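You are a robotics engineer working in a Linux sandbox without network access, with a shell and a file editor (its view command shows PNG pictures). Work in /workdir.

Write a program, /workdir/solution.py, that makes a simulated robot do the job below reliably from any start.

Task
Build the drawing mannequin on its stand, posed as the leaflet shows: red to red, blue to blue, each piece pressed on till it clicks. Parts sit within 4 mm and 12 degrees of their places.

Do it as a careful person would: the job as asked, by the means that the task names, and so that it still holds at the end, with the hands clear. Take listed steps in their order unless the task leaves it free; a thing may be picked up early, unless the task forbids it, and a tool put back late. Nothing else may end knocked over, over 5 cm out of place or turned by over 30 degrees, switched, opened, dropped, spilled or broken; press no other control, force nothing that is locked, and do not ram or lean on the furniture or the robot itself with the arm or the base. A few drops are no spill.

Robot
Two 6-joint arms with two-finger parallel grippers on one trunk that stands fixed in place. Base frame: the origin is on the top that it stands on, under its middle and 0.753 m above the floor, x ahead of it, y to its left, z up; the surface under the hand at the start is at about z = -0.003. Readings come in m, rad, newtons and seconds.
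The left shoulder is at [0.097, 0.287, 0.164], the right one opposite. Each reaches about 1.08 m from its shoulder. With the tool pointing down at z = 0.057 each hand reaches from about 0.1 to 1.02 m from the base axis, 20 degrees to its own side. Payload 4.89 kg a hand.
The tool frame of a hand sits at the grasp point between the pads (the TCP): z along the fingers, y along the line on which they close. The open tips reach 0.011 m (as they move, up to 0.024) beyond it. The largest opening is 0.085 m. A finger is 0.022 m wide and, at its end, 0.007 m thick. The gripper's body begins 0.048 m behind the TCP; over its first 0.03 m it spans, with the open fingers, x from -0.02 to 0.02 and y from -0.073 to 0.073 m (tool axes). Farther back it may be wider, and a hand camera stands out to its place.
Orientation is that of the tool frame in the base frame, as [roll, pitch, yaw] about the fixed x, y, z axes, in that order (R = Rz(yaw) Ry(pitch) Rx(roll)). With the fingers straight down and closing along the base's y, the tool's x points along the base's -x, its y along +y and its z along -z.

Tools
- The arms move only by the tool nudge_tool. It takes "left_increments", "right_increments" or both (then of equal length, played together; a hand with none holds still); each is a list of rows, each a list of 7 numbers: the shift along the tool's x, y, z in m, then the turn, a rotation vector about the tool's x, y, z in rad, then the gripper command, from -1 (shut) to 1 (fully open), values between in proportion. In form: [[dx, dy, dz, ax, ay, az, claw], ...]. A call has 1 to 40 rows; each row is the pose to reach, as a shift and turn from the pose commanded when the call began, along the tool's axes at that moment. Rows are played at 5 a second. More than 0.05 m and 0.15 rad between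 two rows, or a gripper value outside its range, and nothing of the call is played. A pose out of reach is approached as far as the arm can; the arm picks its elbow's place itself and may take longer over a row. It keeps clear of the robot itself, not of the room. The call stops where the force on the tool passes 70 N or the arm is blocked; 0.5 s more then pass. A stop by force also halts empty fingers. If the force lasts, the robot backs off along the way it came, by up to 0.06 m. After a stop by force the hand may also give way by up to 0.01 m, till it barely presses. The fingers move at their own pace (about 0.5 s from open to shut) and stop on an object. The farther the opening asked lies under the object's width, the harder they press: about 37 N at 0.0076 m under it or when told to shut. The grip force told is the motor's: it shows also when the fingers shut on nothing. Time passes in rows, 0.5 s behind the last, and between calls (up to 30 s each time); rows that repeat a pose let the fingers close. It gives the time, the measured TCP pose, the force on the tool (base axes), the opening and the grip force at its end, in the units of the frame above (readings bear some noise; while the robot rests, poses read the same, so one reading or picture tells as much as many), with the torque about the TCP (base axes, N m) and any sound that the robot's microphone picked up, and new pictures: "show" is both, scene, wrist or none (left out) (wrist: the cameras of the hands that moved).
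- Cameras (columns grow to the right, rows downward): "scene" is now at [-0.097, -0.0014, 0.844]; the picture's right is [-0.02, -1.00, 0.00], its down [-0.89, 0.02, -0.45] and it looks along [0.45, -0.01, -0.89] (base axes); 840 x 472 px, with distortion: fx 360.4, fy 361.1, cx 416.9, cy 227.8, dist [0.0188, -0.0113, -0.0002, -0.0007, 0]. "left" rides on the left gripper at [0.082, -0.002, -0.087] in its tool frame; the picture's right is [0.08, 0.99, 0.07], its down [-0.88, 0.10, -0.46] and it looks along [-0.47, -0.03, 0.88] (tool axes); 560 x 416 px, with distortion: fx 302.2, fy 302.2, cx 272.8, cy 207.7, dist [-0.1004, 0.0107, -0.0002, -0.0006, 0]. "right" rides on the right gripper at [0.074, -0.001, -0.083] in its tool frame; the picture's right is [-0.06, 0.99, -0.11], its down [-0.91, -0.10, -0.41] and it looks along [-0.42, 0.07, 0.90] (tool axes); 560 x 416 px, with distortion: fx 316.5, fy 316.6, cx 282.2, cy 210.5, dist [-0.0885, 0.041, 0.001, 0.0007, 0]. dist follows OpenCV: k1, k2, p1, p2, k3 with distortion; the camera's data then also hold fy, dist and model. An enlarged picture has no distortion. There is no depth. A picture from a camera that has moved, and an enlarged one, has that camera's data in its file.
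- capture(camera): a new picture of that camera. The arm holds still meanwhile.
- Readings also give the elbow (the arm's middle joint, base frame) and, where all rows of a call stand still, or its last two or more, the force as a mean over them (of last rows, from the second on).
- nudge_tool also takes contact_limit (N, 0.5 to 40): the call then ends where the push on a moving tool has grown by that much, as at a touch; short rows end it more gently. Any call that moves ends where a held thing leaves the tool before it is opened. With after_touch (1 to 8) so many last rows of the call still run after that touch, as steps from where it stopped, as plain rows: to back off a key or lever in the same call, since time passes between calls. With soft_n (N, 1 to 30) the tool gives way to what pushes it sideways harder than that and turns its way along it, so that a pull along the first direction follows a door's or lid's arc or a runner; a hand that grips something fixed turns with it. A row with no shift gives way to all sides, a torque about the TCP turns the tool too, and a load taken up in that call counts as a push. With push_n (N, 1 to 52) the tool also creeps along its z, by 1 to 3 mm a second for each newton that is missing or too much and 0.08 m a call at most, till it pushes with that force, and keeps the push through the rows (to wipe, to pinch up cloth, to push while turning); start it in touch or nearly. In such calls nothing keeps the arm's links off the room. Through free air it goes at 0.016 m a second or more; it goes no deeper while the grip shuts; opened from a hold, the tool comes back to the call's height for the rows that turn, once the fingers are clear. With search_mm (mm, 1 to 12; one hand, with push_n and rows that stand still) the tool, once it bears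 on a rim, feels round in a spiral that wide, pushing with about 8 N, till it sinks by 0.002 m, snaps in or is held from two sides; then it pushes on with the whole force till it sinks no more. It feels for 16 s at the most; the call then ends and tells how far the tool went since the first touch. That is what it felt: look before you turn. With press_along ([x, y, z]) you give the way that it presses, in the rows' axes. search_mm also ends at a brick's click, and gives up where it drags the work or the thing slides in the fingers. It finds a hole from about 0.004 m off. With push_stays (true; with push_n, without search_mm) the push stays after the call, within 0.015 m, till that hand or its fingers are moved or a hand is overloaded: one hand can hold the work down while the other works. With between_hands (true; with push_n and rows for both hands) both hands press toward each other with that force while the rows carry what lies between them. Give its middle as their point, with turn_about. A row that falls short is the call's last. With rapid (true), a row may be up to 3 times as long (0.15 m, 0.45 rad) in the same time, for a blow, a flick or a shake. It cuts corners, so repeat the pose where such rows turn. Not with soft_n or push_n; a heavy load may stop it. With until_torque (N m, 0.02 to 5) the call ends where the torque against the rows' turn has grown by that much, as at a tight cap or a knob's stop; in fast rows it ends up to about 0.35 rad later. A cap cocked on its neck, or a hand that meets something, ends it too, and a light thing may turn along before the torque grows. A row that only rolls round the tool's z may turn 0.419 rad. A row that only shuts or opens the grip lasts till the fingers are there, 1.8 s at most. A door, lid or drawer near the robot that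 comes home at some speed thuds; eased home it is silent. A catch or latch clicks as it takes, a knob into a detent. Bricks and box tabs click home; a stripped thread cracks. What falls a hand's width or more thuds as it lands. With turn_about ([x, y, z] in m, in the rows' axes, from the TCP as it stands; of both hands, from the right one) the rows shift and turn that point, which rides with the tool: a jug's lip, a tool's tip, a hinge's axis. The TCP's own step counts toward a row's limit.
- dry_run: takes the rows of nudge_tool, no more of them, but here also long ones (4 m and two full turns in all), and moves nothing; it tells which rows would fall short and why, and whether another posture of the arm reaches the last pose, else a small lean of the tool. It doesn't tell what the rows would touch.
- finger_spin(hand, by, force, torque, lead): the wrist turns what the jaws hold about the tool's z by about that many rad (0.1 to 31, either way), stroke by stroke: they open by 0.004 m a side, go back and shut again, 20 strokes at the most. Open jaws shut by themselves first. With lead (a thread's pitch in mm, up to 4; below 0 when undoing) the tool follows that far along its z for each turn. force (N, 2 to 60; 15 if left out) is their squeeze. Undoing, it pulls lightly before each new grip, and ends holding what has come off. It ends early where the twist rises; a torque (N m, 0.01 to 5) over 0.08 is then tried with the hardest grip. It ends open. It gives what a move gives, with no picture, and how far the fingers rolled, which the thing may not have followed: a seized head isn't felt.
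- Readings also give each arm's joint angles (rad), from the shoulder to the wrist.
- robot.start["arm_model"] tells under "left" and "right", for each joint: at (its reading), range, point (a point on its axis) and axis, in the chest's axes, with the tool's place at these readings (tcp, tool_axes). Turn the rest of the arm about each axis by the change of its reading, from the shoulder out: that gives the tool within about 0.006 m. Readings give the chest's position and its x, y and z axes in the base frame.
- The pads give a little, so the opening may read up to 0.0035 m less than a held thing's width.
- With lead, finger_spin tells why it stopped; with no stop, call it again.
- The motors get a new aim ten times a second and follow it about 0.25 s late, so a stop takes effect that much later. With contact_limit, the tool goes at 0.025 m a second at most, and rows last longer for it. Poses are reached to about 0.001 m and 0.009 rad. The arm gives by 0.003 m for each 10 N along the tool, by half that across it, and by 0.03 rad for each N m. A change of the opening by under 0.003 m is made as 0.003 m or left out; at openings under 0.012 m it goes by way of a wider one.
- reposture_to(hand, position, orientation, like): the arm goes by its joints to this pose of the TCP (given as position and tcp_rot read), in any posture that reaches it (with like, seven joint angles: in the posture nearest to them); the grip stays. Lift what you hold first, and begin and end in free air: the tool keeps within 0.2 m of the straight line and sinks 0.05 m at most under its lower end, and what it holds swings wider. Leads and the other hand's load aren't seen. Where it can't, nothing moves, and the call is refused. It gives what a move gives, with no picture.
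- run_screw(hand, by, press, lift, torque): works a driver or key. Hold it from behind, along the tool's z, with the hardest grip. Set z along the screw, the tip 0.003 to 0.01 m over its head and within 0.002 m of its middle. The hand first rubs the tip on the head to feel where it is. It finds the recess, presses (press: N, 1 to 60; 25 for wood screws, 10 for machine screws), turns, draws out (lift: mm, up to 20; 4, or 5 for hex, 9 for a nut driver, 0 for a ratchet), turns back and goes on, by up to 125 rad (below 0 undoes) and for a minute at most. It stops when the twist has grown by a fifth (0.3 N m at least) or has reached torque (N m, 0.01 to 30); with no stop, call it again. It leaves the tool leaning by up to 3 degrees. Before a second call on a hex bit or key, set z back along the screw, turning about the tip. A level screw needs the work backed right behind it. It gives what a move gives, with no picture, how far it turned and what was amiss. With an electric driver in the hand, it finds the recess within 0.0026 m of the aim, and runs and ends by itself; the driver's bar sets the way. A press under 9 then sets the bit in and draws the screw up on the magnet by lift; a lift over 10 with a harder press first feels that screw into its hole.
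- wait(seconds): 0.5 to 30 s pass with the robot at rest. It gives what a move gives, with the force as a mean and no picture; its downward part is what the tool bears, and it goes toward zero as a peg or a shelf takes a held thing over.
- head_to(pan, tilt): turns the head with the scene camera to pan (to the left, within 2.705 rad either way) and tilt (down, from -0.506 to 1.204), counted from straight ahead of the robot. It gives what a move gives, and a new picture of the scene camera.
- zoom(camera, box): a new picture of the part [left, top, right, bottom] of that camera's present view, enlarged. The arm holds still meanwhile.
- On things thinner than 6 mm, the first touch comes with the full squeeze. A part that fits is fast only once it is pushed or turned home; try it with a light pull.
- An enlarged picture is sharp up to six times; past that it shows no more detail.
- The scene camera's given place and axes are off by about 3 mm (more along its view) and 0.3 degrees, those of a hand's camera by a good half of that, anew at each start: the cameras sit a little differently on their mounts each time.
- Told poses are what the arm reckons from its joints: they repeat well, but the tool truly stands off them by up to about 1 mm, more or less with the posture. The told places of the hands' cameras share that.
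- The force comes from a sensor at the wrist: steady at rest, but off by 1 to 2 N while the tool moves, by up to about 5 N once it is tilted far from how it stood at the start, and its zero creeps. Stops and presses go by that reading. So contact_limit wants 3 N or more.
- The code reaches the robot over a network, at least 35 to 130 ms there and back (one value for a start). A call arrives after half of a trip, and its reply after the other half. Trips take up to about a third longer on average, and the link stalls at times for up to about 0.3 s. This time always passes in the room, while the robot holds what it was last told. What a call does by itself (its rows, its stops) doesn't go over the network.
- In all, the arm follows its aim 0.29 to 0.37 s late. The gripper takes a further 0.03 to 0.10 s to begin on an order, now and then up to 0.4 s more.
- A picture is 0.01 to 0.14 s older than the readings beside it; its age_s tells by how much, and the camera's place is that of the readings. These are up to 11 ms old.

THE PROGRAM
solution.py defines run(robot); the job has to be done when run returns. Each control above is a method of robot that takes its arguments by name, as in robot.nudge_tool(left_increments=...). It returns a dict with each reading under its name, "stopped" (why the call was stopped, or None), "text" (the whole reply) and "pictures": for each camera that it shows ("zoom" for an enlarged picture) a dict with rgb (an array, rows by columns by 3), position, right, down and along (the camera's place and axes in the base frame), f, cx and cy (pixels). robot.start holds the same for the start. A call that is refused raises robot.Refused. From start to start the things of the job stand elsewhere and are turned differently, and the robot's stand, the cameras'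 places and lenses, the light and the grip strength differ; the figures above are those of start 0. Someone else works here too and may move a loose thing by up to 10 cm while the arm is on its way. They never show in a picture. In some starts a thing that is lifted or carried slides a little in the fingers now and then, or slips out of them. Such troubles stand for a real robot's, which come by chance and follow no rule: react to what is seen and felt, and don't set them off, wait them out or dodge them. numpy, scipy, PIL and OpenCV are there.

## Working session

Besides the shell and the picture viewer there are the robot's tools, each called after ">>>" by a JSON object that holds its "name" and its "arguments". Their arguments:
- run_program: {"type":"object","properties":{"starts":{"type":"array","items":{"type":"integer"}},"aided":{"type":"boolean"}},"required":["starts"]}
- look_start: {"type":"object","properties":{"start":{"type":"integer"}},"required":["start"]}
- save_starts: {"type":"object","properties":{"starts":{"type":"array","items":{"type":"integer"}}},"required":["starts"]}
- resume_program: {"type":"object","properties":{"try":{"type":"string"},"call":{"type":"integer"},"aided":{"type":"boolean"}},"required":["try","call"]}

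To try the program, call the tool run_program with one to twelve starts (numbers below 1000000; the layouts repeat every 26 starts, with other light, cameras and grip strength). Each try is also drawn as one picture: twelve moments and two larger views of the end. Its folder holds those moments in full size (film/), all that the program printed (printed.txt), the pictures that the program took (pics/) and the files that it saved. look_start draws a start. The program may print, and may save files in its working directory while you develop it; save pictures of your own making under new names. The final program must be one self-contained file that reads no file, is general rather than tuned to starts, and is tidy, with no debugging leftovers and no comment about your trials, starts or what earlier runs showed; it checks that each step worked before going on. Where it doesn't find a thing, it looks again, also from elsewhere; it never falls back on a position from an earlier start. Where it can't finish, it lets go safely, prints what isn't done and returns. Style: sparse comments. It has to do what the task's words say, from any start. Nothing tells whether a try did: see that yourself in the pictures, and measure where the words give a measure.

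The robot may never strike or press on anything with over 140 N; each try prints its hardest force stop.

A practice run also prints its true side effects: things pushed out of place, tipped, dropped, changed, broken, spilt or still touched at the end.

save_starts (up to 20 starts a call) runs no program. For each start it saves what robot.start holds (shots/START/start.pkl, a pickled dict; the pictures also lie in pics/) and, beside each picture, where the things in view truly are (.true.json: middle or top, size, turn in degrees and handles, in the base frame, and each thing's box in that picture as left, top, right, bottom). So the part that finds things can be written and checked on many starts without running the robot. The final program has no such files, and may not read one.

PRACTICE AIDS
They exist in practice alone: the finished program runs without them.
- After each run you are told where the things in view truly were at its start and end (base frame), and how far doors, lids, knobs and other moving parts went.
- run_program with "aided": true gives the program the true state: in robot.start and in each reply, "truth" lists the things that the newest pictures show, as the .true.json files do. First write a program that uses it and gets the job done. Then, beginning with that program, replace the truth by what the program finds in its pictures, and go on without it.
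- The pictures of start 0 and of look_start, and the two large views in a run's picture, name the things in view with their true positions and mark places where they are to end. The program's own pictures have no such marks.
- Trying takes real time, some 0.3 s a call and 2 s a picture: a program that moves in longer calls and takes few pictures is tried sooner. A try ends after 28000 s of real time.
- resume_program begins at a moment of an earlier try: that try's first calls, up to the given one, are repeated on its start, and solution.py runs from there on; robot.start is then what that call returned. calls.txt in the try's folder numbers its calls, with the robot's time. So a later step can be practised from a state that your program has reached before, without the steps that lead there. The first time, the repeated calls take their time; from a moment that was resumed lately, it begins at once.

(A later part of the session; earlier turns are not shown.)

```bash
cd /workdir && cat src/40_rig.py; sed -n 100,150p src/45_find.py
```

```text
# ---------------------------------------------------------------- moving and looking

class Rig:
    """The robot: its readings, its cameras and moves that keep clear of the room."""

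    MARGIN = 0.015
    WEIGHTS = np.array([1.0, 1.0, 0.8, 0.6, 0.6, 0.4])

    def __init__(self, robot, room):
        self.robot, self.room, self.state = robot, room, robot.start
        self.clicks = 0
        self.random = np.random.default_rng(0)
        self.aim = {hand: self.pose(hand) for hand in HANDS}
        self.asked = {hand: min(self.opening(hand), FULL_OPENING) for hand in HANDS}
        self.load = {hand: np.zeros((0, 4)) for hand in HANDS}
        self.lenses = {name: View(picture) for name, picture in robot.start['pictures'].items()}
        for name in {'scene', *HANDS} - set(self.lenses):
            self.lenses[name] = View(robot.capture(camera=name)['pictures'][name])
        self.mount = {hand: inverse(self.pose(hand)) @ self.lenses[hand].told for hand in HANDS}
        self.correction = {name: np.eye(4) for name in self.lenses}
        self.stretch = {name: 1.0 for name in self.lenses}
        self.cast = {name: lens.cast for name, lens in self.lenses.items()}

    def pose(self, hand):
        axes = Rotation.from_euler('xyz', self.state[hand + '_tcp_rot']).as_matrix()
        return frame(self.state[hand + '_position'], axes)

    def joints(self, hand):
        return np.delete(self.state[hand + '_joint angles'], 2)

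    def opening(self, hand):
        return self.state[hand + '_opening']

    def force(self, hand):
        return np.array(self.state[hand + '_force'], float)

    # ---- calls

    def call(self, control, **arguments):
        """Uses one of the robot's controls, noting the readings and the joints that were heard."""
        try:
            reply = getattr(self.robot, control)(**arguments)
        except self.robot.Refused as refusal:
            raise Trouble(f'the robot refused: {refusal}') from None
        for sounds in re.findall('heard:.*', reply['text']):
            self.clicks += bool(re.search('snap|click', sounds)) - bool(re.search(r'\bpop', sounds))
        if 'left_position' in reply:
            self.state = reply
        return reply

    def settle(self):
        self.call('wait', seconds=1.0)

    def play(self, hand, poses, opening=None, **options):
        """Plays tool poses as the rows of one call and tells why it stopped, if it did."""
        if opening is not None:
            self.asked[hand] = min(opening, FULL_OPENING)
        steps = inverse(self.aim[hand]) @ np.array(poses)
        claw = max(2 * self.asked[hand] / FULL_OPENING - 1, -1)
        rows = np.c_[steps[:, :3, 3], turn_of(steps[:, :3, :3]), np.full(len(steps), claw)]
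        reply = self.call('nudge_tool', **{hand + '_increments': rows.tolist()}, **options)
        self.aim[hand] = self.pose(hand) if reply['stopped'] or 'out of reach' in reply['text'] else poses[-1]
        return reply['stopped']

    def line(self, hand, goal, speed=0.1, **options):
        """Moves the commanded pose straight to the goal."""
        distance, swing = apart(self.aim[hand], goal)
        count = min(int(max(5 * distance / speed, swing / 0.12)) + 1, 40)
        return self.play(hand, [between(self.aim[hand], goal, (k + 1) / count) for k in range(count)], **options)

    def reach(self, hand, goal, speed=0.1, **options):
        """Moves the measured pose straight to the goal."""
        return self.line(hand, self.aim[hand] @ inverse(self.pose(hand)) @ goal, speed, **options)

    def grip(self, hand, opening):
        for _ in range(2):
            if not self.play(hand, [self.aim[hand]] * 2, opening):
                break

    # ---- clearance

    def balls(self, hand, q=None, opening=None):
        in_tool = np.r_[hand_balls(self.opening(hand)), self.load[hand]] if opening is None else hand_balls(opening)
        return arm_balls(hand, self.joints(hand) if q is None else q, in_tool)

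    def clearance(self, hand, q, other=True, opening=None):
        """The least gap round the arm at rows of joint angles. With an opening given, the gripper is at
        work: its gaps to the table and the parts are left to the caller."""
        centres, radii = self.balls(hand, q, opening)
        outer = slice(UPPER_BALLS.stop - 4, None)
        low = outer if opening is None else slice(outer.start, HAND_BALLS.start + 2)
        berths = 0.02 * (np.arange(len(radii)) < WRIST_BALLS.start)
        gaps = [self.room.side_gaps(centres[:, outer], radii[outer]),
                self.room.low_gaps(centres[:, low], radii[low], berths[low])]
        for a, b in ((UPPER_BALLS, WRIST_BALLS), (LOWER_BALLS, HAND_BALLS)):
            gaps.append(ball_gaps(centres[:, a], radii[a], centres[:, b], radii[b]))
        if other:
            gaps.append(ball_gaps(centres, radii, *self.balls(OTHER[hand])) - 0.005)
        return np.min(gaps, 0)

    def steps(self, a, b):
        return np.linspace(a, b, int(norm((b - a) * self.WEIGHTS) / 0.025) + 2)

    def route(self, hand, goal, other=True, tries=250):
        """Joint angles of the corners of a free way to the goal, or None."""
        ends = np.array([self.joints(hand), goal])
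        at_ends, leeway = self.clearance(hand, ends, other), joint_angles(hand, tool_poses(hand, ends))[1].min()
        if at_ends[1] < -0.004:
            return None

        def free_part(a, b):
            q = self.steps(a, b)
            wanted = (at_ends - 0.002 + 0.03 * norm((q[:, None] - ends) * self.WEIGHTS)).min(1)
            solved, room = joint_angles(hand, tool_poses(hand, q))
            blocked = self.clearance(hand, q, other) < np.minimum(wanted, self.MARGIN)
            blocked |= (room < min(leeway, 0) - 0.05) | (np.abs(solved - q)[:, 0] > 0.01)
            return (q[max(blocked.argmax() - 2, 0)], False) if blocked.any() else (b, True)

        def grow(tree, target):
            way = min(tree, key=lambda known: norm((known[-1] - target) * self.WEIGHTS))
            end, whole = free_part(way[-1], target)
            tree.append(way + [end])
            return whole

        trees = [[[ends[0]]], [[ends[1]]]]
        if grow(trees[0], goal):
            return list(ends)
        for k in range(tries):
            target = ends[k % 2] + self.random.normal(0, 0.2 + 0.6 * k / tries, 6) / self.WEIGHTS
            grow(trees[k % 2], np.clip(target - [0, 0.1, 0.2, 0.3, 0, 0], JOINT_LOW, JOINT_HIGH))
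            if grow(trees[1 - k % 2], trees[k % 2][-1][-1]):
                way = trees[0][-1] + trees[1][-1][-2::-1]
                break
        else:
            return None
        for _ in range(25):
            i, j = sorted(self.random.choice(len(way) - 1, 2, replace=False))
            a, b = (way[k] + self.random.random() * (way[k + 1] - way[k]) for k in (i, j))
            if free_part(a, b)[1]:
                way = way[:i + 1] + [a, b] + way[j + 1:]
        return way

    def dense(self, way):
        return np.concatenate([self.steps(a, b) for a, b in zip(way, way[1:])])

    def follow(self, hand, way):
        q = self.dense(way)
        poses = tool_poses(hand, q)
        moves = np.array([apart(a, b) for a, b in zip(poses, poses[1:])])
        effort = np.maximum((moves / [0.042, 0.125]).max(1), np.abs(np.diff(q, axis=0)).max(1) / 0.16)
        effort = np.r_[0, np.cumsum(effort * (1 + ramp(self.clearance(hand, q[1:]), 0.035, 0.02)) + 1e-9)]
        count = int(effort[-1]) + 3
        pace = np.minimum(np.minimum(np.arange(count) + 1, count - np.arange(count)), 3)
        at = np.cumsum(pace) / pace.sum() * effort[-1]
        rows = list(tool_poses(hand, np.stack([np.interp(at, effort, column) for column in q.T], 1)))
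        self.aim[hand] = self.pose(hand)
        while rows:
            count = next((k for k, row in enumerate(rows[:40]) if apart(self.aim[hand], row)[1] > 2.6), 40)
            stopped = self.play(hand, rows[:count])
            if stopped:
                raise Trouble(f'the {hand} arm {stopped}')
            distance, swing = apart(self.pose(hand), rows[:count][-1])
            if distance > 0.012 or swing > 0.06:
                self.aim[hand] = self.pose(hand)
                raise Trouble(f'the {hand} arm fell short')
            rows = rows[count:]

    def rests(self, hand):
        """Free postures for an idle arm, the nearest first."""
        q = np.array([(swing, lean, bend, lean + bend - pitch, np.pi / 2, np.clip(self.joints(hand)[5], -2.3, 2.3))
                      for swing in np.arange(-1.5, 2.0, 0.25) for pitch in (0, -0.9)
                      for lean, bend in ((0.15, 1.4), (-0.1, 1.65), (-0.3, 1.75), (-0.1, 1.2), (0, 0.7), (-0.2, 0.7))])
        q = q[self.clearance(hand, q, other=False) > self.MARGIN]
        return q[np.argsort(norm((q - self.joints(hand)) * self.WEIGHTS))]

    def rests_clear_of(self, hand, centres, radii, gap):
        rests = self.rests(hand)
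        own, own_radii = self.balls(hand, rests)
        for row in centres:
            keep = ball_gaps(own, own_radii, row, radii) > gap
            rests, own = rests[keep], own[keep]
        return rests

    def make_way(self, hand, q):
        """Takes the other arm away from where this one will be at the given joint angles."""
        idle = OTHER[hand]
        centres, radii = self.balls(hand, q)
        for gap in (0.05, 0.03, 0.012):
            if ball_gaps(centres, radii, *self.balls(idle)).min() > min(gap, 0.03):
                return True
            for rest in self.rests_clear_of(idle, centres[::-1], radii, gap)[:3]:
                way = self.route(idle, rest, tries=100)
                if way:
                    self.follow(idle, way)
                    return True
        return False

    def travel(self, hand, goal, then=(), alone=False):
        """Takes the tool to a pose by a free way. Unless it has to go alone, the other arm makes room,
        also for the poses that follow."""
        q, room = joint_angles(hand, [goal, *then])
        if room.min() < 0:
            raise NoWay('a pose is out of reach')
        if self.clearance(hand, q[0], other=alone)[0] < -0.004:
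            raise NoWay('a pose is not free')
        near = ball_gaps(*self.balls(hand, q), *self.balls(OTHER[hand])).min() < 0.025
        way = self.route(hand, q[0]) if alone else None if near else self.route(hand, q[0], tries=40)
        if way is None and not alone:
            way = self.route(hand, q[0], other=False)
            if way and not self.make_way(hand, np.r_[self.dense(way)[::3], q]):
                self.make_way(hand, q)
            way = way and self.route(hand, q[0])
        if way is None:
            raise NoWay(f'no free way for the {hand} arm')
        self.follow(hand, way)

    def first_free(self, hand, tool, way, least, other=False):
        """The first pose along a straight way from the tool's at which the arm can set out freely."""
        poses = [shifted(tool, way * distance) for distance in least + 0.01 * np.arange(12)]
        q, room = joint_angles(hand, poses)
        room = np.minimum(room, self.room.figure_gaps(poses, hand_boxes(self.opening(hand))[4:]) - 3 * MM)
        gaps = np.where(np.minimum.accumulate(room) > 0, self.clearance(hand, q, other), -1)
        return poses[np.minimum(gaps, self.MARGIN).argmax()]

    # ---- cameras

    def camera(self, name, tool=None):
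        if name == 'scene':
            return self.lenses[name].told @ self.correction[name]
        return (self.pose(name) if tool is None else tool) @ self.mount[name] @ self.correction[name]

    def faces(self, hand, point):
        lens, camera = self.lenses[hand], self.camera(hand)
        return norm(point - camera[:3, 3]) < 0.35 and lens.shows(lens.project(point, camera), 30)

    def hand_body(self, hand, tool=None):
        return hand_lumps(round(self.opening(hand), 3)), self.pose(hand) if tool is None else tool

    def view_of(self, name, picture):
        view = View(picture, self.correction[name], self.stretch[name], self.cast[name])
        view.hands = [self.hand_body(hand) for hand in HANDS]
        for hand in HANDS:
            centres, radii = self.balls(hand)
            view.arms = np.r_[view.arms, np.c_[centres[0], radii][:HAND_BALLS.start + 9 * (hand != name)]]
        return view

    def turn_head(self, pan, tilt):
        picture = self.call('head_to', pan=float(pan), tilt=float(tilt))['pictures']['scene']
        self.lenses['scene'] = View(picture)
        return self.view_of('scene', picture)

    def capture(self, name):
        return self.view_of(name, self.call('capture', camera=name)['pictures'][name])

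    def zoom(self, name, point, radius):
        """An enlarged picture of a ball round the point."""
        lens, camera = self.lenses[name], self.camera(name)
        ring = point + radius * np.r_[camera[:3, :2].T, -camera[:3, :2].T]
        pixels = lens.project(ring, camera)
        size = lens.size * np.clip((np.ptp(pixels, axis=0) / lens.size).max(), 1 / 6, 0.95)
        corner = np.clip(pixels.mean(0) - size / 2, 0, lens.size - size)
        box = [int(v) for v in (*corner, *(corner + size))]
        return self.view_of(name, self.call('zoom', camera=name, box=box)['pictures']['zoom'])

    def looking(self, hand, point, distance, azimuth, elevation, roll=0.0):
        """The tool pose that has a point in the middle of the hand's picture, seen from that direction."""
        along = -heading(azimuth, elevation)
        right = heading(azimuth - np.pi / 2)
        axes = np.c_[right, np.cross(along, right), along] @ turn(roll * Z) @ turn(-0.1 * X)
        return frame(point - distance * along, axes) @ inverse(self.mount[hand])

    def viewpoints(self, hand, point, distances, elevations, other_q=None):
        """Free tool poses from which the hand's camera sees a point, with their eyes and how far they are
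        to go. The other arm counts only at the joint angles given for it."""
        tools = np.array([self.looking(hand, point, *values) for values in
                          lattice(distances, circle(24), np.radians(elevations), (0, -0.9, 0.9, np.pi))])
        q, room = joint_angles(hand, tools)
        tools, q = tools[room > 0.05], q[room > 0.05]
        gaps = self.clearance(hand, q, other=False)
        (own, own_radii), (other, radii) = self.balls(hand, q), self.balls(OTHER[hand], other_q)
        for row in () if other_q is None else other:
            gaps = np.minimum(gaps, ball_gaps(own, own_radii, row, radii) - 0.01)
        eyes = (tools @ self.mount[hand])[:, :3, 3]
        keep = (gaps > self.MARGIN) & ~self.room.leaflet.crossed(point, eyes, 0)
        keep &= ~in_the_way(point, eyes, FIXED_BALLS[:, :3], FIXED_BALLS[:, 3])
        for centres, count in ((own, HAND_BALLS.start), (other[:1], 8 if other_q is None else HAND_BALLS.start)):
            keep &= ~in_the_way(point, eyes, centres[:, :count], radii[:count])
        return tools[keep], eyes[keep], norm((q[keep] - self.joints(hand)) * self.WEIGHTS)


             if 0.022 < norm(right - left) < 0.045 and left[0] < 0.58]
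    if not pairs:
        return None
    _, middle, spin = min(pairs, key=lambda pair: pair[0])
    return spun(frame(middle), spin) @ frame(0.011 * Y)


def rectangle(half):
    return np.multiply([(1, 1), (-1, 1), (-1, -1), (1, -1), (1, 1)], half)


def find_furniture(view, room):
    """Finds the board under the stand, the leaflet behind it and the walls at the table's edges."""
    level = apply(room.stand.pose, room.stand.shape.points)[:, 2].min()
    room.table, room.board_half = level - BOARD_SIZE[2] * room.scale, BOARD_SIZE[:2] * room.scale / 2
    top, table = Map(view, level), Map(view, room.table)
    spin = -np.pi / 2
    for spread in (0.6, 0.025):
        room.board = top.best_outline(top.logs[2] - top.logs[0], 0.02, rectangle(room.board_half),
                                      spin + np.arange(-spread, spread, 0.004 + spread / 30),
                                      norm(top.points - room.stand.centre) < 0.16)
        spin = azimuth_of(room.board[:3, 0])
    along, behind, _ = np.moveaxis(apply(inverse(room.board), table.points), -1, 0)
    leaflet = table.best_outline(table.logs.mean(0), 0.08, [(-0.24, 0.14), (-0.21, 0), (0.21, 0), (0.24, 0.14)],
                                 spin + np.arange(-0.2, 0.2, 0.02), (np.abs(along) < 0.4) & (behind > 0.1))
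    room.leaflet = Lump(apply(leaflet, LEAFLET))
    middle = table.best_outline(table.logs[2] - 1.2 * table.logs[0], 0.02, rectangle(TABLE_HALF),
                                spin + np.arange(-0.1, 0.1, 0.01), np.hypot(along, behind) < 0.11)
    ways = middle[:3, 0], -middle[:3, 1]
    room.walls = np.array([(*way, half - way @ middle[:3, 3]) for way, half in zip(ways, TABLE_HALF)])


def colour_cast(view, room):
    """By how much red exceeds blue on the table's shaded parts in a view, judged by the board."""
    spots = apply(room.board, lattice(*(np.linspace(-0.9, 0.9, 40) * half for half in room.board_half), [0]))
    pixels = view.project(spots)
    columns, rows = pixels[view.shows(pixels)].astype(int).T
    keep = open_mask(view, room.bodies(room.board[:3, 3], 1))[rows, columns] > 0
    if keep.sum() < 20:
        return view.cast
    return 20 + 0.5 * float(np.median(view.smooth()[rows[keep], columns[keep]] @ [1, 0, -1]))


def fade_figure(view, room, mask):
    """Takes the dark stand and what is built on it out of a view's tints, so that a loose part shows before them."""
    tones, rgb = drawn(room.stand.shape, room.stand.pose, view), view.smooth()
    rim = disc(4 * MM * view.pixels_per_metre(room.stand.centre))
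    areas = tones > 0, tones == TONES.index('red'), tones == TONES.index('blue'), open_mask(view, room.limbs()) < mask
    cover, red_pad, blue_pad, faded = (cv2.dilate(area.astype(np.uint8), rim) for area in areas)
    bare = (tones == TONES.index('wood')) & (mask > faded)
    if bare.sum() > 100:
```

```bash
cd /workdir && cat src/70_job.py
```

```text
# ---------------------------------------------------------------- the job

HOVER = 0.013
GRIPPED_PUSH, HARDEST_PUSH = 13.0, 50.0
FIGURE_STIFFNESS = 9.0  # N m a radian


class Job:
    def __init__(self, robot):
        self.room = Room()
        self.rig = Rig(robot, self.room)
        self.scout, self.planner = Scout(self.rig, self.room), Planner(self.rig, self.room)
        self.holder = self.hold = None
        self.tries = collections.Counter()

    # ---- holding

    def note_hold(self, part, hand, hold):
        """Notes which hand holds the part, if any, and the part's pose in that tool's frame."""
        if hand != self.holder:
            self.tries.clear()
        self.holder, self.hold = hand, hold
        self.rig.load = {name: np.zeros((0, 4)) for name in HANDS}
        if hand:
            part.pose, part.sure, part.perched = None, 0.0, False
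            self.rig.load[hand] = np.c_[apply(hold, part.shape.balls[:, :3]), part.shape.balls[:, 3]]

    def held_pose(self):
        return self.rig.pose(self.holder) @ self.hold

    def held_guess(self, part, swing=0.0, slide=(0, 0, 0)):
        tool = self.rig.pose(self.holder)
        pads = apply(tool, (tip_reach(self.rig.opening(self.holder)) - 5 * MM) * Z)
        pose = turned(tool @ shifted(self.hold, slide), turn(swing * tool[:3, 1]), pads)
        guess = Guess(part.shape, pose, 3 * MM, 0.3, 0.3)
        closing = np.outer(tool[:3, 1], tool[:3, 1])
        guess.belief += block_diag(closing / (1 * MM) ** 2, (np.eye(3) - closing) / 0.04 ** 2)
        return guess

    def check_hold(self, part, both=False):
        """Sees how the part sits in the fingers. Gives its pose as the last camera sees it, if it is made out."""
        rig, hand, best = self.rig, self.holder, (0, None, None)
        if rig.opening(hand) < 4 * MM:
            raise Trouble(f'the {part.name} is not in the hand')
        centre = apply(self.held_pose(), part.shape.centre)
        views = [rig.zoom(name, centre, part.shape.radius + 0.012) for name in (hand, OTHER[hand])[:1 + both]]
        changes = lattice(np.arange(-6, 7) / 4, (0, -6 * MM, 6 * MM), [0], (0, -6 * MM, 6 * MM))
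        for k, (swing, *slide) in enumerate(changes[np.argsort(norm(changes * [1, 120, 0, 120]))]):
            guess = self.held_guess(part, swing, slide)
            shifts = fit([guess], views, 2.5 * MM, np.array([0.01, 0.7])[:len(views)] * MM)
            count = sum(len(edges.points) for edges in guess.edges)
            if count > 45 and guess.support > max(best[0] + 0.05, 0.65 if k else 0.5):
                best = guess.support, guess.pose, shifts[-1]
            if best[0] > 0.75 - 0.01 * k or (k == 0 and count <= 45 and not both) or k > 40:
                break
        if best[0]:
            self.note_hold(part, hand, inverse(rig.pose(hand)) @ best[1])
            return shifted(best[1], best[2])
        if both:
            raise Trouble(f'the {part.name} cannot be made out in the fingers')

    def move(self, hand, goal, speed=0.1):
        stopped = self.rig.reach(hand, goal, speed)
        if stopped:
            raise Trouble(f'the {hand} arm {stopped}')

    def close_in(self, hand, tool):
        """Brings the open fingers round a part, and back if they meet something on the way."""
        rig, start = self.rig, self.rig.pose(hand)
        if rig.reach(hand, tool, 0.025, contact_limit=6):
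            if apart(rig.pose(hand), tool)[0] > 2.5 * MM:
                rig.reach(hand, start)
                raise Trouble(f'the {hand} fingers met something')
            touch = rig.pose(hand)
            rig.reach(hand, backed(touch, 5 * MM))
            rig.reach(hand, backed(touch, 1.2 * MM))

    def grasp(self, part, hand, pose, tool, width):
        """Shuts a hand on a part that has this pose, with the tool's pose given in the part's frame."""
        rig = self.rig
        self.close_in(hand, pose @ tool)
        hold = inverse(rig.pose(hand)) @ pose
        for opening in (width - 4 * MM, 0):
            rig.grip(hand, opening)
            if abs(rig.opening(hand) - width) > 3 * MM:
                self.let_go(hand, width)
                raise Trouble(f'the {hand} fingers missed the {part.name}')
        self.note_hold(part, hand, shifted(hold, -(hold @ tool)[1, 3] * Y))

    def withdraw(self, hand, way=None):
        tool = self.rig.pose(hand)
        self.move(hand, self.rig.first_free(hand, tool, -tool[:3, 2] if way is None else way, 0.04, True), 0.08)

    def let_go(self, hand, width=0.0):
        self.rig.grip(hand, max(self.rig.opening(hand), width) + RELEASE)
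        self.withdraw(hand)

    # ---- picking up and putting down

    def pick(self, part):
        if part.sure < 0.7:
            self.tries['search'] += 1
            self.scout.search([part])
        if part.sure == 0:
            raise Trouble(f'the {part.name} is not to be found')
        plan = next(self.planner.plans(part, part.pose), None)
        views = self.scout.measure(part, plan.hand if plan else nearer_hand(part.centre))
        if (plan is None or plan.cost > part.laying_cost + 3.5) and self.tries[self.rake] < 5:
            for rake in itertools.islice(self.planner.rakes(part), 0, 40, 4):
                with contextlib.suppress(NoWay):
                    return self.rake(part, *rake)
        self.take(part, views)
        self.withdraw(self.holder, Z)

    def rake(self, part, hand, tool, shift):
        """Shoves a part out of a cramped spot."""
        rig = self.rig
        rig.grip(hand, 0.0)
        rig.travel(hand, rig.first_free(hand, tool, -tool[:3, 2], 0.04), [tool, shifted(tool, shift)])
        self.tries[self.rake] += 1
        self.move(hand, backed(tool, 0.03))
        self.close_in(hand, tool)
        rig.reach(hand, shifted(rig.pose(hand), shift), 0.02, contact_limit=6)
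        part.pose, part.sure = shifted(part.pose, (rig.pose(hand) - tool)[:3, 3] * [1, 1, 0]), 0.75
        self.withdraw(hand)

    def take(self, part, views):
        """Grips a part that has just been measured in these views."""
        rig = self.rig
        for plan in itertools.islice(self.planner.plans(part, part.pose), 10):
            rig.grip(plan.hand, plan.opening)
            with contextlib.suppress(NoWay):
                rig.travel(plan.hand, rig.first_free(plan.hand, plan.tool, -plan.tool[:3, 2], 0.04), [plan.tool])
                break
        else:
            raise NoWay(f'the {part.name} cannot be gripped where it is')
        spin = inverse(part.pose) @ plan.pose
        rear = apply(inverse(plan.tool) @ part.pose, part.shape.points)[:, 2].min()
        self.move(plan.hand, backed(plan.tool, tip_reach(plan.opening) - rear + 0.01))
        self.scout.refine(part, views + [rig.zoom(plan.hand, part.centre, part.shape.radius + 0.01)])
        part.grasped.append(plan.number)
        self.grasp(part, plan.hand, part.pose @ spin, inverse(plan.pose) @ plan.tool, plan.width)

    def put_down(self, part):
        """Lays the part on a free spot of the board."""
        rig, hand = self.rig, self.holder
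        for pose in self.planner.layings(part, hand, self.hold, *self.scout.free_spots(part.shape.radius)):
            tool = pose @ inverse(self.hold)
            with contextlib.suppress(NoWay):
                rig.travel(hand, rig.first_free(hand, tool, Z, 0.04), [tool])
                break
        else:
            raise NoWay(f'there is no spot for the {part.name}')
        rig.reach(hand, shifted(tool, -3 * MM * Z), 0.012, contact_limit=4)
        part.pose, part.sure = self.held_pose(), 0.75
        part.laying_cost += 2
        self.note_hold(part, None, None)
        self.let_go(hand)

    # ---- from hand to hand

    def hand_over(self, part, tool, width):
        """Passes the part to the other hand, which takes it with the given grasp."""
        rig, giver, taker = self.rig, self.holder, OTHER[self.holder]
        relative = self.hold @ tool
        rig.grip(taker, width + 0.008)
        for meeting in itertools.islice(self.planner.meetings(giver, relative, width), 0, 24, 4):
            with contextlib.suppress(NoWay):
                rig.travel(giver, meeting)
                goal = meeting @ relative
                rig.travel(taker, rig.first_free(taker, goal, -goal[:3, 2], 0.04, True), alone=True)
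                break
        else:
            raise NoWay('the hands cannot meet')
        rear = apply(inverse(tool), part.shape.points)[:, 2].min()
        for near in (False, True):
            pose = self.check_hold(part, both=True)
            if differ(pose @ tool, goal):
                return self.withdraw(taker)
            if not near:
                self.move(taker, backed(pose @ tool, tip_reach(width) - rear + 0.01))
        self.grasp(part, taker, pose, tool, width)
        self.let_go(giver)

    # ---- setting on

    def sight(self, part, views):
        """Measures the held part and the pegs under it in views, the first from the holding hand.
        Gives the part's place as they show it."""
        room, hand = self.room, self.holder
        slack = np.r_[0.01 * MM, np.full(len(views) - 1, 0.7 * MM)]
        self.scout.follow_figure(views, slack, [(part.shape.lumps, self.held_pose())])
        bases = [base for base, _ in part.bases]
        held, below = self.held_guess(part), [Guess(base.shape, base.pose, 0.7 * MM, 0.01, 0.03) for base in bases]
        fit([held, *below], views, 1.2 * MM, slack, room.bodies(bases[0].centre, 0.1, bases))
        if min(guess.support for guess in (held, *below)) < 0.45:
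            raise Trouble(f'the {part.name} and its peg are not seen as expected')
        self.note_hold(part, hand, inverse(self.rig.pose(hand)) @ held.pose)
        pegs = [apply(guess.pose, guess.shape.pegs[peg]) for guess, (_, peg) in zip(below, part.bases)]
        return frame(np.mean(pegs, 0), room.place(part)[:3, :3])

    def push(self, hand, free, limit, lowest):
        """Presses straight down by steps till a click is heard, the force has grown from its free reading by
        the limit or the TCP is that low, and lets up again."""
        rig = self.rig
        start = rig.pose(hand)
        bias = rig.aim[hand] @ inverse(start)
        give = start[:3, :3] @ np.diag([0.17, 0.17, 0.33]) @ start[:3, :3].T * MM
        for _ in range(20):
            force = rig.force(hand) - free
            aslant = norm(force[:2]) > 8 + 0.2 * force[2]
            if rig.clicks > 0 or force[2] > limit or aslant or rig.pose(hand)[2, 3] < lowest:
                break
            rig.line(hand, shifted(rig.aim[hand], give @ (force * [0.4, 0.4, 0] - 6.5 * Z)), 0.01)
        rig.line(hand, bias @ rig.pose(hand), 0.02)

    def feel_for_peg(self, pose):
        """Lowers the held part at the pose, and if need be round it. Gives the free force reading once the
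        socket has gone over the peg."""
        rig, hand = self.rig, self.holder
        # Far from the figure's axis a peg gives way, downward and outward.
        outward = (pose - self.room.stand.pose)[:3, 3] * [1, 1, 0]
        sag = outward @ outward / FIGURE_STIFFNESS
        home = shifted(pose @ inverse(self.hold), sag * unit(outward))

        def height():
            return rig.pose(hand)[2, 3] - home[2, 3] + sag * (rig.force(hand) - free)[2]

        for aside in [0 * Z] + [0.9 * MM * heading(azimuth_of(outward) + 2 * by) for by in circle(5)]:
            self.move(hand, shifted(home, aside + 0.01 * Z), 0.03)
            free = rig.force(hand)
            rig.reach(hand, shifted(home, aside + 2.5 * sag * Z), 0.01, contact_limit=5)
            if height() > 3 * MM:
                self.push(hand, free, 3, home[2, 3] + 3 * MM)
            if rig.clicks > 0 or height() < 3.5 * MM:
                return free
            self.move(hand, shifted(rig.pose(hand), (2 * MM + 5 * sag) * Z), 0.03)

    def seat(self, part, pose):
        """Lines the held part up over its peg, sets it on, presses as hard as the grip allows and lets go."""
        rig, room, hand, observer = self.rig, self.room, self.holder, OTHER[self.holder]
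        spin, tool = inverse(room.place(part)) @ pose, pose @ inverse(self.hold)
        poses = [shifted(tool, HOVER * Z), tool, shifted(tool, 0.06 * Z), backed(tool, 0.06)]
        base = part.bases[0][0]

        def watch(earlier):
            things = [(part.shape, shifted(pose, HOVER * Z)), (base.shape, base.pose)]
            self.scout.watch(observer, things, pose[:3, 3] + HOVER * Z, joint_angles(hand, poses)[0], earlier)

        def view(name):
            return rig.zoom(name, (apply(self.held_pose(), part.shape.centre) + pose[:3, 3]) / 2, 0.055)

        rig.travel(hand, rig.first_free(hand, tool, Z, 0.035), poses)
        rig.grip(observer, FULL_OPENING)
        watch([])
        self.check_hold(part, both=True)
        place = self.sight(part, [view(hand), view(observer)]) @ spin
        if differ(place @ inverse(self.hold), tool):
            return
        for _ in range(2):
            self.move(hand, shifted(place @ inverse(self.hold), (HOVER + 6 * MM) * Z), 0.06)
            views = [view(hand), view(observer)]
            with contextlib.suppress(NoWay):
                watch(views[1:])
            place = self.sight(part, views + [view(observer)]) @ spin
            free = self.feel_for_peg(place)
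            if free is not None:
                break
        else:
            self.withdraw(hand, Z)
            raise Trouble(f'the {part.name} does not go onto its peg')
        if part.kind != 'forearm':
            self.push(hand, free, GRIPPED_PUSH, (place @ inverse(self.hold))[2, 3] - 1 * MM)
        self.note_hold(part, None, None)
        part.pose, part.perched = room.place(part), True
        self.let_go(hand)

    # ---- pressing home

    def approach(self, part, choose, opening):
        """Takes the hand that suits best to the outset of a move onto the tool pose that is chosen for it."""
        rig = self.rig
        options = [(*choose(part, hand), hand) for hand in HANDS]
        for cost, tool, hand in sorted(options, key=lambda item: item[0] + 4 * norm(rig.pose(item[2])[:3, 3] - part.centre)):
            if np.isfinite(cost):
                with contextlib.suppress(NoWay):
                    rig.grip(hand, min(opening, rig.asked[hand]))
                    rig.travel(hand, rig.first_free(hand, tool, -tool[:3, 2], 0.04), [tool])
                    rig.grip(hand, opening)
                    return hand, tool
        raise NoWay(f'no hand gets at the {part.name}')

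    def press(self, part):
        """Presses a part down its peg with the shut finger tips."""
        hand, tool = self.approach(part, self.planner.pressing, 0.0)
        self.move(hand, shifted(tool, 8 * MM * Z))
        free = self.rig.force(hand)
        self.rig.reach(hand, tool, 0.01, contact_limit=5)
        self.push(hand, free, HARDEST_PUSH, tool[2, 3] - 7 * MM)
        self.withdraw(hand)

    def squeeze(self, part):
        """Squeezes a forearm and its elbow together, which puts no load on the figure."""
        hand, tool = self.approach(part, self.planner.squeezing, FULL_OPENING)
        self.close_in(hand, tool)
        for opening in (0.075, 0.066, 0):
            if self.rig.clicks <= 0:
                self.rig.grip(hand, opening * self.room.scale)
        self.let_go(hand, FULL_OPENING)

    def fasten(self, part):
        """Takes a part that was left on its peg a step nearer to being fast."""
        rig, room = self.rig, self.room
        self.tries['fasten'] += 1
        views = self.scout.inspect(part)
        stray = room.twist(part) * norm(part.shape.points[:, :2]).max()
        askew = stray > (1.6 + 0.5 * len(part.grasped)) * MM or part.pose[2, 2] < np.cos(0.17)
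        if rig.clicks > 0:
            room.fix(part)
        elif not views:
            part.pose, part.sure, part.perched = None, 0.0, False
            raise Trouble(f'the {part.name} is not on its peg')
        elif askew or self.tries['fasten'] > 2:
            pose = part.pose
            self.take(part, views)
            hand, start = self.holder, rig.pose(self.holder)
            if rig.reach(hand, shifted(start, 8 * MM * Z), 0.004, contact_limit=4.5) and rig.opening(hand) > 4 * MM:
                self.move(hand, start, 0.01)
                self.note_hold(part, None, None)
                part.pose, part.perched, rig.clicks = pose, True, int(not askew)
                return self.let_go(hand)
            self.withdraw(hand, Z)
        elif part.kind == 'forearm':
            self.squeeze(part)
        else:
            self.press(part)

    # ---- the whole

    def bring(self, part):
        """Takes the held part a step nearer to its place, by the cheapest means that has not failed too often."""
        hand, planner, tries = self.holder, self.planner, self.tries
        self.check_hold(part)
        cost, pose = planner.seating_as_held(part, hand, self.hold)
        options = [(cost - 0.7, self.seat, [pose]), (part.laying_cost + 1.5, self.put_down, [])]
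        takers = planner.takers(part, OTHER[hand])
        if takers:
            costs = planner.handovers(part, inverse(self.hold), self.rig.opening(hand), takers)
            costs += tries[self.hand_over] * self.rig.random.random(len(costs))
            widths = planner.grasps(part).widths[takers[1]]
            options += [(costs[k], self.hand_over, [takers[0][k], widths[k]]) for k in np.argsort(costs)[:8]]
        for cost, means, details in sorted(options, key=lambda option: option[0] + 1.2 * max(tries[option[1]] - 1, 0)):
            if np.isfinite(cost):
                tries[means] += 1
                with contextlib.suppress(NoWay):
                    return means(part, *details)
                tries[means] -= 1
        raise NoWay(f'the {part.name} can be taken nowhere')

    def recover(self, part):
        """Takes stock after a step has failed, and frees the hands."""
        rig, room = self.rig, self.room
        rig.settle()
        if self.holder:
            hand, off = self.holder, (self.held_pose() - room.place(part))[:3, 3]
            near = norm(off) < 0.02
            if rig.opening(hand) < 4 * MM or (near and rig.clicks > 0):
                self.note_hold(part, None, None)
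                if norm(off[:2]) < 0.02:
                    part.pose, part.perched = room.place(part), True
                if near:
                    self.let_go(hand)
        for hand in sorted(HANDS, key=lambda name: name == self.holder):
            if rig.clearance(hand, rig.joints(hand))[0] < 0:
                self.withdraw(hand, Z if hand == self.holder else None)

    def give_up(self, part):
        """Lays a held part down, on the board if that can be done, else straight below the hand."""
        with contextlib.suppress(Trouble):
            self.put_down(part)
        if self.holder:
            hand, drop = self.holder, self.held_pose()[2, 3] - self.room.table
            self.rig.reach(hand, shifted(self.rig.pose(hand), -drop * Z), 0.025, contact_limit=4)
            self.note_hold(part, None, None)
            self.let_go(hand)

    def fit_on(self, part):
        self.rig.clicks = unseen = 0
        for _ in range(30):
            try:
                if not self.room.stand.sure:
                    self.scout.find_figure()
                (self.bring if self.holder else self.fasten if part.perched else self.pick)(part)
            except Trouble as trouble:
                print(f'Trying again: {trouble}.')
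                with contextlib.suppress(Trouble):
                    self.recover(part)
                    if isinstance(trouble, NoWay):
                        self.scout.clear_view(self.room.stand.centre)
            if part.built:
                return
            unseen = 0 if self.room.stand.sure else unseen + 1
            if unseen > 3 or self.tries['search'] > 7:
                break
        if self.holder:
            self.give_up(part)
        raise Trouble('the figure is no longer seen as it was built, so pieces may have come off' if unseen
                      else f'the {part.name} could not be fitted')

    def build(self):
        self.scout.set_up()
        try:
            for part in self.room.parts:
                if not part.built:
                    self.fit_on(part)
            return self.scout.faults()
        finally:
            self.scout.clear_view(self.room.stand.centre)


def run(robot):
    job = Job(robot)
    try:
        faults = job.build()
    except Trouble as trouble:
        faults = [str(trouble), 'still to be pressed on: ' + ', '.join(part.name for part in job.room.parts if not part.built)]
    print(f'Not done: {"; ".join(faults)}.' if faults else 'The mannequin is built; every piece clicked and sits in its place.')
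```

```bash
cd /workdir && cat src/60_scout.py
```

```text
# ---------------------------------------------------------------- looking round

def adjust(shots, pose):
    """From (hand number, view, matches) of the stand: how far they disagree, its pose, by what factor it is
    larger than its shape, and how each hand's camera sits and magnifies, against what is told of it."""
    def small(values):
        return frame(values[:3], turn(values[3:6]))

    def unpack(values):
        values = values * spreads
        return pose @ small(values), 1 + values[6], values[7:27].reshape(2, 10), values[27:].reshape(-1, 3)

    def misses(values):
        stand, size, cameras, shifts = unpack(values)
        rows = [values]
        for (k, view, (points, pixels, normals)), shift in zip(shots, shifts):
            seen = view.project(apply(stand, points * size) + cameras[k, 7:] + shift, view.told @ small(cameras[k]))
            seen = view.centre + (seen - view.centre) * (1 + cameras[k, 6]) / view.stretch
            rows.append(np.arcsinh(((seen - pixels) * normals).sum(1)))
        return np.concatenate(rows)

    camera = [2.5 * MM] * 3 + [0.006] * 3 + [0.007] + [0.6 * MM] * 3
    spreads = np.array([0.02] * 3 + [0.002, 0.002, 0.1, 0.04] + 2 * camera + [0.25 * MM] * 3 * len(shots))
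    values = least_squares(misses, 0 * spreads, max_nfev=60).x
    stand, size, cameras, _ = unpack(values)
    return np.abs(values).max(), stand, size, [(small(camera), 1 + camera[6]) for camera in cameras]


class Scout:
    """Looks for the things of the job and measures where they are."""

    def __init__(self, rig, room):
        self.rig, self.room = rig, room

    def look_from(self, hand, tools, costs, alone=False):
        for k in np.argsort(costs)[:6]:
            try:
                return self.rig.travel(hand, tools[k], alone=alone)
            except NoWay:
                continue
        raise NoWay(f'the {hand} camera gets no view')

    def look_anew(self, hand, point, distances, elevations, earlier, screens=()):
        """Takes a hand's camera to where it sees a point otherwise than the earlier views did."""
        tools, eyes, costs = self.rig.viewpoints(hand, point, distances, elevations)
        sameness = np.zeros(len(tools))
        for view in earlier:
            sameness = np.maximum(sameness, ramp(norm(unit(eyes - point) - unit(view.eye - point)), 0.85, 0))
        costs += 5 * sameness + 2.5 * sum(hidden(point, eyes, screens, margin) for margin in (0, 6 * MM))
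        self.look_from(hand, tools, costs + 9 * ramp(tools[:, 2, 3] - self.room.table, 0.08, 0.06))

    # ---- at the outset

    def find_stand(self):
        rig, room, stand = self.rig, self.room, self.room.stand
        for _ in range(4):
            view = rig.turn_head(-0.1, 1.1)
            pose = find_pads(view)
            if pose is not None:
                stand.pose = pose
                find_furniture(view, room)
                rig.cast['scene'] = colour_cast(view, room)
                close = rig.zoom('scene', stand.centre, 0.09)
                stand.pose = refind(stand.shape, stand.pose, close, tilt=0.003).pose
                return view, close
            for hand, aside in zip(HANDS, (0.02, -0.08)):
                rig.line(hand, shifted(rig.aim[hand], (0, aside, 0.05)))
        raise Trouble('the stand is not to be seen')

    def calibrate(self):
        """Measures the stand, the kit's size and the hands' cameras from views all round."""
        rig, room, stand, views = self.rig, self.room, self.room.stand, {hand: [] for hand in HANDS}
        for hand in HANDS:
            for k, distance in enumerate((0.26, 0.19, 0.32, 0.19, 0.3, 0.2, 0.22)):
                aim = stand.centre + 0.7 * (distance - 0.18) * heading(2.4 * k) * (k > 0)
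                self.look_anew(hand, aim, [distance], (35, 50, 70), views[hand])
                view = rig.zoom(hand, stand.centre, 0.075)
                rig.cast[hand] = view.cast = colour_cast(view, room) if k == 0 else view.cast
                views[hand].append(view)
        for slack in (0.012, 0.002):
            shots = []
            for k, hand in enumerate(HANDS):
                for view in views[hand]:
                    view.correct(rig.correction[hand], rig.stretch[hand])
                    guess = refind(stand.shape, stand.pose, view, shift=slack, tilt=0.01)
                    if guess.support > 0.5:
                        shots.append((k, view, guess.edges[0].matches()))
            if min(np.bincount([shot[0] for shot in shots] + [0, 1])) < 4:
                raise Trouble('the stand cannot be measured')
            strain, pose, size, cameras = adjust(shots, stand.pose)
            stand.pose, stand.sure = upright(pose), 1.0
            room.resize(room.scale * size)
            for hand, camera in zip(HANDS, cameras):
                rig.correction[hand], rig.stretch[hand] = camera
        if strain > 6:
            raise Trouble('the views of the stand disagree')

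    def set_up(self):
        rig, room, stand = self.rig, self.room, self.room.stand
        for left in range(3, -1, -1):
            try:
                wide, close = self.find_stand()
                self.calibrate()
                seen = refind(stand.shape, stand.pose, close, tilt=0.003)
                if seen.support < 0.5:
                    raise Trouble('the stand has been moved')
                break
            except Trouble as trouble:
                if not left or room.walls is None:
                    raise
                print(f'Trying again: {trouble}.')
                self.clear_view(stand.centre)
        rig.correction['scene'] = frame((stand.centre - seen.centre) @ close.pose[:3, :3])
        wide.correct(rig.correction['scene'], 1.0)
        find_furniture(wide, room)
        self.search(room.parts[1:], thorough=False)

    # ---- loose parts

    def open_table(self, view, bodies=()):
        return cv2.erode(open_mask(view, [([self.room.leaflet], np.eye(4)), *bodies]), disc(3))

    def study(self, view):
        """Notes where a view shows loose parts. Gives those parts and the pins beside them."""
        room, mask, seen = self.room, self.open_table(view), []
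        fade_figure(view, room, mask)
        found, rest = sightings(view, mask, [part for part in room.parts if not part.built], room)
        for score, part, pose in found:
            stays = part.pose is not None and norm(apply(pose, part.shape.centre) - part.centre) < 0.015
            if score > min(part.sure, 0.7 if stays else SURE):
                part.pose, part.sure = pose, score
                seen.append(part)
        for part in room.near(view.eye, 9, [part for _, part, _ in found]):
            if not part.built and not part.perched and part.sure < SURE and is_missing(part, view, mask, rest):
                part.pose, part.sure = None, 0.0
        pins = [place for _, place, reach, areas in blobs(view, rest, room, 2.5 * MM)
                if areas[0] > 7 and reach < 6 * MM and room.off_board(place) < -3 * MM < room.off_stand(place)]
        return seen, np.reshape(pins, (-1, 3))

    def sweep(self, name, done):
        """Enlarges and studies what a camera shows on the table, the unexpected first. Gives its whole view."""
        wide, studied = self.rig.capture(name), []
        mask = self.open_table(wide)
        fade_figure(wide, self.room, mask)
        spots = [place for _, place, _, areas in blobs(wide, mask, self.room, 6 * MM) if areas[0] > 60]
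        for spot in sorted(spots, key=lambda spot: max([0] + [part.sure for part in self.room.near(spot, -5 * MM)])):
            if done():
                break
            if not any(view.shows(view.project(spot), 0.04 * view.pixels_per_metre(spot)) for view in studied):
                studied.append(self.rig.zoom(name, spot, 0.08))
                self.study(studied[-1])
        return wide

    def clear_view(self, spots):
        """Rests the arms where they hide the fewest of the spots from the head."""
        rig = self.rig
        for hand in HANDS:
            rests = rig.rests(hand)
            centres, radii = rig.balls(hand, rests)
            hides = np.array([in_the_way(rig.camera('scene')[:3, 3], spots, row, radii).mean() for row in centres])
            hides += (rig.clearance(hand, rests) < rig.MARGIN) + 0.03 * np.arange(len(rests)) / len(rests)
            with contextlib.suppress(Trouble):
                self.look_from(hand, tool_poses(hand, rests), hides, alone=True)

    def search(self, parts, thorough=True):
        """Looks for parts with the head's camera, then with those of the hands round the stand and where the
        head cannot see."""
        rig, room, views = self.rig, self.room, []
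        unseen = lattice(np.arange(-0.04, 0.7, 0.03), np.arange(-0.75, 0.65, 0.03), [room.table + 0.015])
        unseen = unseen[room.on_table(unseen) & (room.side_gaps(unseen[:, None], np.zeros(1)) > 0.01)]

        def done():
            return all(part.sure > 0.8 for part in parts)

        for count in range(28 if thorough else 2):
            name = 'scene' if count < 3 else HANDS[count % 2]
            with contextlib.suppress(NoWay):
                if name == 'scene':
                    self.clear_view(unseen)
                elif count < 7:
                    self.look_anew(name, room.stand.centre, (0.22, 0.28), (45, 60), views)
                    self.study(rig.zoom(name, room.stand.centre, 0.085))
                else:
                    crowd = (norm(unseen[:, None] - unseen) < 0.1).sum(1) * rig.random.uniform(0.3, 1, len(unseen))
                    self.look_anew(name, unseen[crowd.argmax()], (0.25, 0.33), (45, 60, 80), [])
            wide = self.sweep(name, done)
            views.append(wide)
            aslant = unit(wide.eye - unseen)[:, 2] < 0.5
            covered = (margins(wide, self.open_table(wide, room.limbs()), unseen) < 0.02) | aslant
            unseen = unseen[covered | (room.off_stand(unseen) < 0.02) & (count < 6)]
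            if done() or not len(unseen):
                break

    def measure(self, part, hand):
        """Looks at a loose part from two sides and gives the views."""
        rig, room, views, centres, missed = self.rig, self.room, [], [], []
        room.pins = np.zeros((0, 3))
        while len(views) < 2:
            self.look_anew(hand, part.centre, (0.18, 0.24), (40, 55, 70), views + missed, room.limbs())
            view = rig.zoom(hand, part.centre, part.shape.radius + 0.04)
            before = part.centre
            seen, pins = self.study(view)
            room.pins = np.r_[room.pins, pins]
            if part in seen and norm(part.centre - before) < 0.02:
                views.append(view)
                centres.append(part.centre)
                continue
            missed.append(view)
            if len(missed) == 2 or part.pose is None:
                part.sure *= part in seen
                raise Trouble(f'the {part.name} is not where it was')
        part.pose = shifted(part.pose, crossing([view.eye for view in views], centres) - part.centre)
        if part.shape.round and not part.colour:
            self.find_axis(part, views)
        self.refine(part, views)
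        return views

    def find_axis(self, part, views):
        """Tells which way a plain, turned part points, which its outline hardly shows."""
        axes, rated = [part.pose[:3, 2], -part.pose[:3, 2]], []
        middle = apply(part.pose, part.shape.pegs[0] / 2) if len(part.shape.pegs) else part.centre
        if part.kind == 'waist':
            axes = [Z] + [heading(*angles) for angles in lattice(circle(10), (-0.7, 0, 0.6))]
        for axis in axes:
            guess = Guess(part.shape, turned(part.pose, turn_onto(part.pose[:3, 2], axis), middle))
            fit([guess], views, 3 * MM)
            rated.append((np.mean([likeness(guess, view) for view in views]) + 0.03 * (guess.pose[2, 2] > 0.99), guess.pose))
        part.pose = max(rated, key=lambda item: item[0])[1]

    def refine(self, part, views):
        """Fits a loose part and its neighbours to views, as the last of them shows them."""
        near = [part] + [other for other in self.room.near(part.centre, 0.035, [part]) if not other.built]
        guesses = [Guess(other.shape, other.pose, 3 * MM) for other in near]
        fit(guesses, views, 1.5 * MM, np.r_[np.full(len(views) - 1, 0.4 * MM), 0.05 * MM],
            self.room.bodies(part.centre, 0.1, near))
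        if guesses[0].support < 0.45 or guesses[0].edges[-1].support().mean() < 0.4:
            raise Trouble(f'the {part.name} does not lie as it did')
        for other, guess in zip(near, guesses):
            if guess.support > 0.45:
                other.pose = guess.pose

    def free_spots(self, radius):
        """Places on the board round the stand with room for a part, and how cramped each is."""
        room = self.room
        view = self.rig.zoom('scene', room.stand.centre, 0.17)
        spots = apply(room.board, lattice(np.arange(-0.3, 0.3, 0.015), np.arange(-0.11, 0.11, 0.015), [0]))
        bare = self.open_table(view, room.limbs()) * (cv2.blur(view.tint_map.sum(-1), (3, 3)) < 0.5)
        gaps = margins(view, bare, spots) - radius
        crowds = np.min([norm(spots - part.centre) - part.shape.radius for part in room.near(spots[0], 9)], 0)
        keep = (gaps > 0) & (crowds > radius + 0.01)
        return spots[keep], (2 * ramp(gaps, 0.02, 0) + 2 * ramp(crowds, 0.1, 0))[keep]

    # ---- the figure

    def follow_figure(self, views, slack, others=(), spread=2.5 * MM):
        """Fits the stand with all that is on it to views."""
        room = self.room
        guess = Guess(room.whole(), room.stand.pose, spread, 0.002, 0.05)
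        loose = [(part.shape.lumps, part.pose) for part in room.near(room.stand.centre, 0.3) if not part.built]
        fit([guess], views, spread, slack, [*loose, *others])
        room.stand.sure = float(guess.support > 0.45)
        if not room.stand.sure:
            raise Trouble('the figure is not seen where it stood')
        room.move_figure(guess.pose)

    def views_round(self, point, radius, count, views=()):
        """Adds views of a ball from ever other sides, by hands that are empty, till there are so many."""
        rig, views = self.rig, list(views)
        hands = [hand for hand in (nearer_hand(point), OTHER[nearer_hand(point)]) if not len(rig.load[hand])]
        for hand in (hands * count)[:count - len(views)]:
            self.look_anew(hand, point, (0.1 + 1.5 * radius, 0.16 + 1.5 * radius), (10, 25, 40), views)
            views.append(rig.zoom(hand, point, radius))
        return views

    def find_figure(self):
        """Finds the figure anew, from the head first."""
        rig, room, stand = self.rig, self.room, self.room.stand
        self.clear_view(stand.centre + lattice((-0.1, 0, 0.1), (-0.1, 0, 0.1), [0]))
        view, whole = rig.zoom('scene', stand.centre, 0.22), room.whole()
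        patch = Patch(view, stand.centre, 0.26, 1.5 * MM, open_mask(view, [([room.leaflet], np.eye(4))]))
        found = [patch.match(whole, spun(stand.pose, by)) for by in circle(72)]
        room.move_figure(max(found, key=lambda item: item[0])[1])
        self.follow_figure(self.views_round(stand.centre + 0.02 * Z, 0.08, 3), 0.5 * MM, spread=6 * MM)

    def inspect(self, part):
        """Measures a part that should be on its peg. Gives the views that show it there, if any."""
        rig, room = self.rig, self.room
        views = [rig.zoom(hand, part.centre, 0.055) for hand in HANDS if rig.faces(hand, part.centre)]
        spins = [frame(axes=turn(by * Z)) for by in circle(1 if part.shape.round or len(part.bases) > 1 else 18)]
        leans = [frame(8 * MM * tilt * Z, turn(tilt * heading(by))) for tilt, by in lattice((0.2, 0.4), circle(12))]
        for count, changes in ((2, spins[:1]), (4, spins + leans)):
            views = self.views_round(part.centre, 0.055, count, views)[-2:]
            with contextlib.suppress(Trouble):
                self.follow_figure(views, 0.5 * MM)
            guesses = [Guess(part.shape, room.place(part) @ change, 1.5 * MM, 0.05, 0.2) for change in changes]
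            for guess in guesses:
                fit([guess], views, 2 * MM, 0.4 * MM, room.bodies(part.centre, 0.1, [part]))
            guess = max(guesses, key=lambda guess: guess.support)
            if guess.support > 0.55:
                part.pose = guess.pose
                return views
        if not room.stand.sure:
            raise Trouble('the figure is not seen where it stood')
        return []

    def faults(self):
        """Measures the finished figure against the stand and tells what is out of place."""
        room, faults = self.room, []
        views = self.views_round(room.stand.centre + 0.125 * Z, 0.145, 4)
        self.follow_figure(views, 0.6 * MM)
        ideal = Room()
        ideal.resize(room.scale)
        ideal.stand.pose = room.stand.pose
        for part, model in zip(room.parts[1:], ideal.parts[1:]):
            model.pose = ideal.place(model)
            guess = Guess(part.shape, part.pose, 1.5 * MM, 0.03, 0.1)
            fit([guess], views, 1.5 * MM, 0.5 * MM, room.bodies(part.centre, 0.2, [part]))
            distance, swing = norm(guess.centre - model.centre), apart(guess.pose, model.pose)[1]
            if guess.support < 0.35:
                faults.append(f'the {part.name} is not seen in its place')
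            elif distance > 4 * MM or swing > np.radians(12):
                faults.append(f'the {part.name} is off by {distance / MM:.1f} mm and {np.degrees(swing):.0f} degrees')
        return faults

    def watch(self, observer, things, point, holder_q, earlier=()):
        """Takes the free hand's camera to where it adds most to earlier views of (shape, pose) things."""
        rig, holder = self.rig, OTHER[observer]
        tools, eyes, efforts = rig.viewpoints(observer, point, (0.17, 0.22, 0.3), (2, 15, 28, 42), holder_q)
        tool = tool_poses(holder, holder_q[0])[0]
        screens = self.room.bodies(point, 0.08) + [(things[0][0].lumps, things[0][1])]

        def insights(view):
            return np.array([insight(shape, pose, view, point, [body for body in screens if body[0] is not shape.lumps])
                             for shape, pose in things])

        belief = block_diag(np.eye(3) / (1.5 * MM) ** 2 + np.outer(tool[:3, 1], tool[:3, 1]) / MM ** 2, np.eye(3) / 0.04 ** 2)
        belief = belief + sum(insights(view) for view in earlier)
        order = np.argsort(efforts + 6 * norm(eyes - point))
        order = order[np.unique(unit(eyes[order] - point).round(2), axis=0, return_index=True)[1]]
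        costs = 0.1 * efforts[order] + 2 * norm(eyes[order] - point)
        for n, k in enumerate(order):
            view = rig.lenses[observer].imagined(rig.camera(observer, tools[k]), [rig.hand_body(holder, tool)])
            costs[n] += np.log(np.diag(np.linalg.inv(belief + insights(view)).sum(0)) @ [1, 1, 0.5, 1e-4, 1e-4, 0])
        self.look_from(observer, tools[order], costs, alone=True)
```

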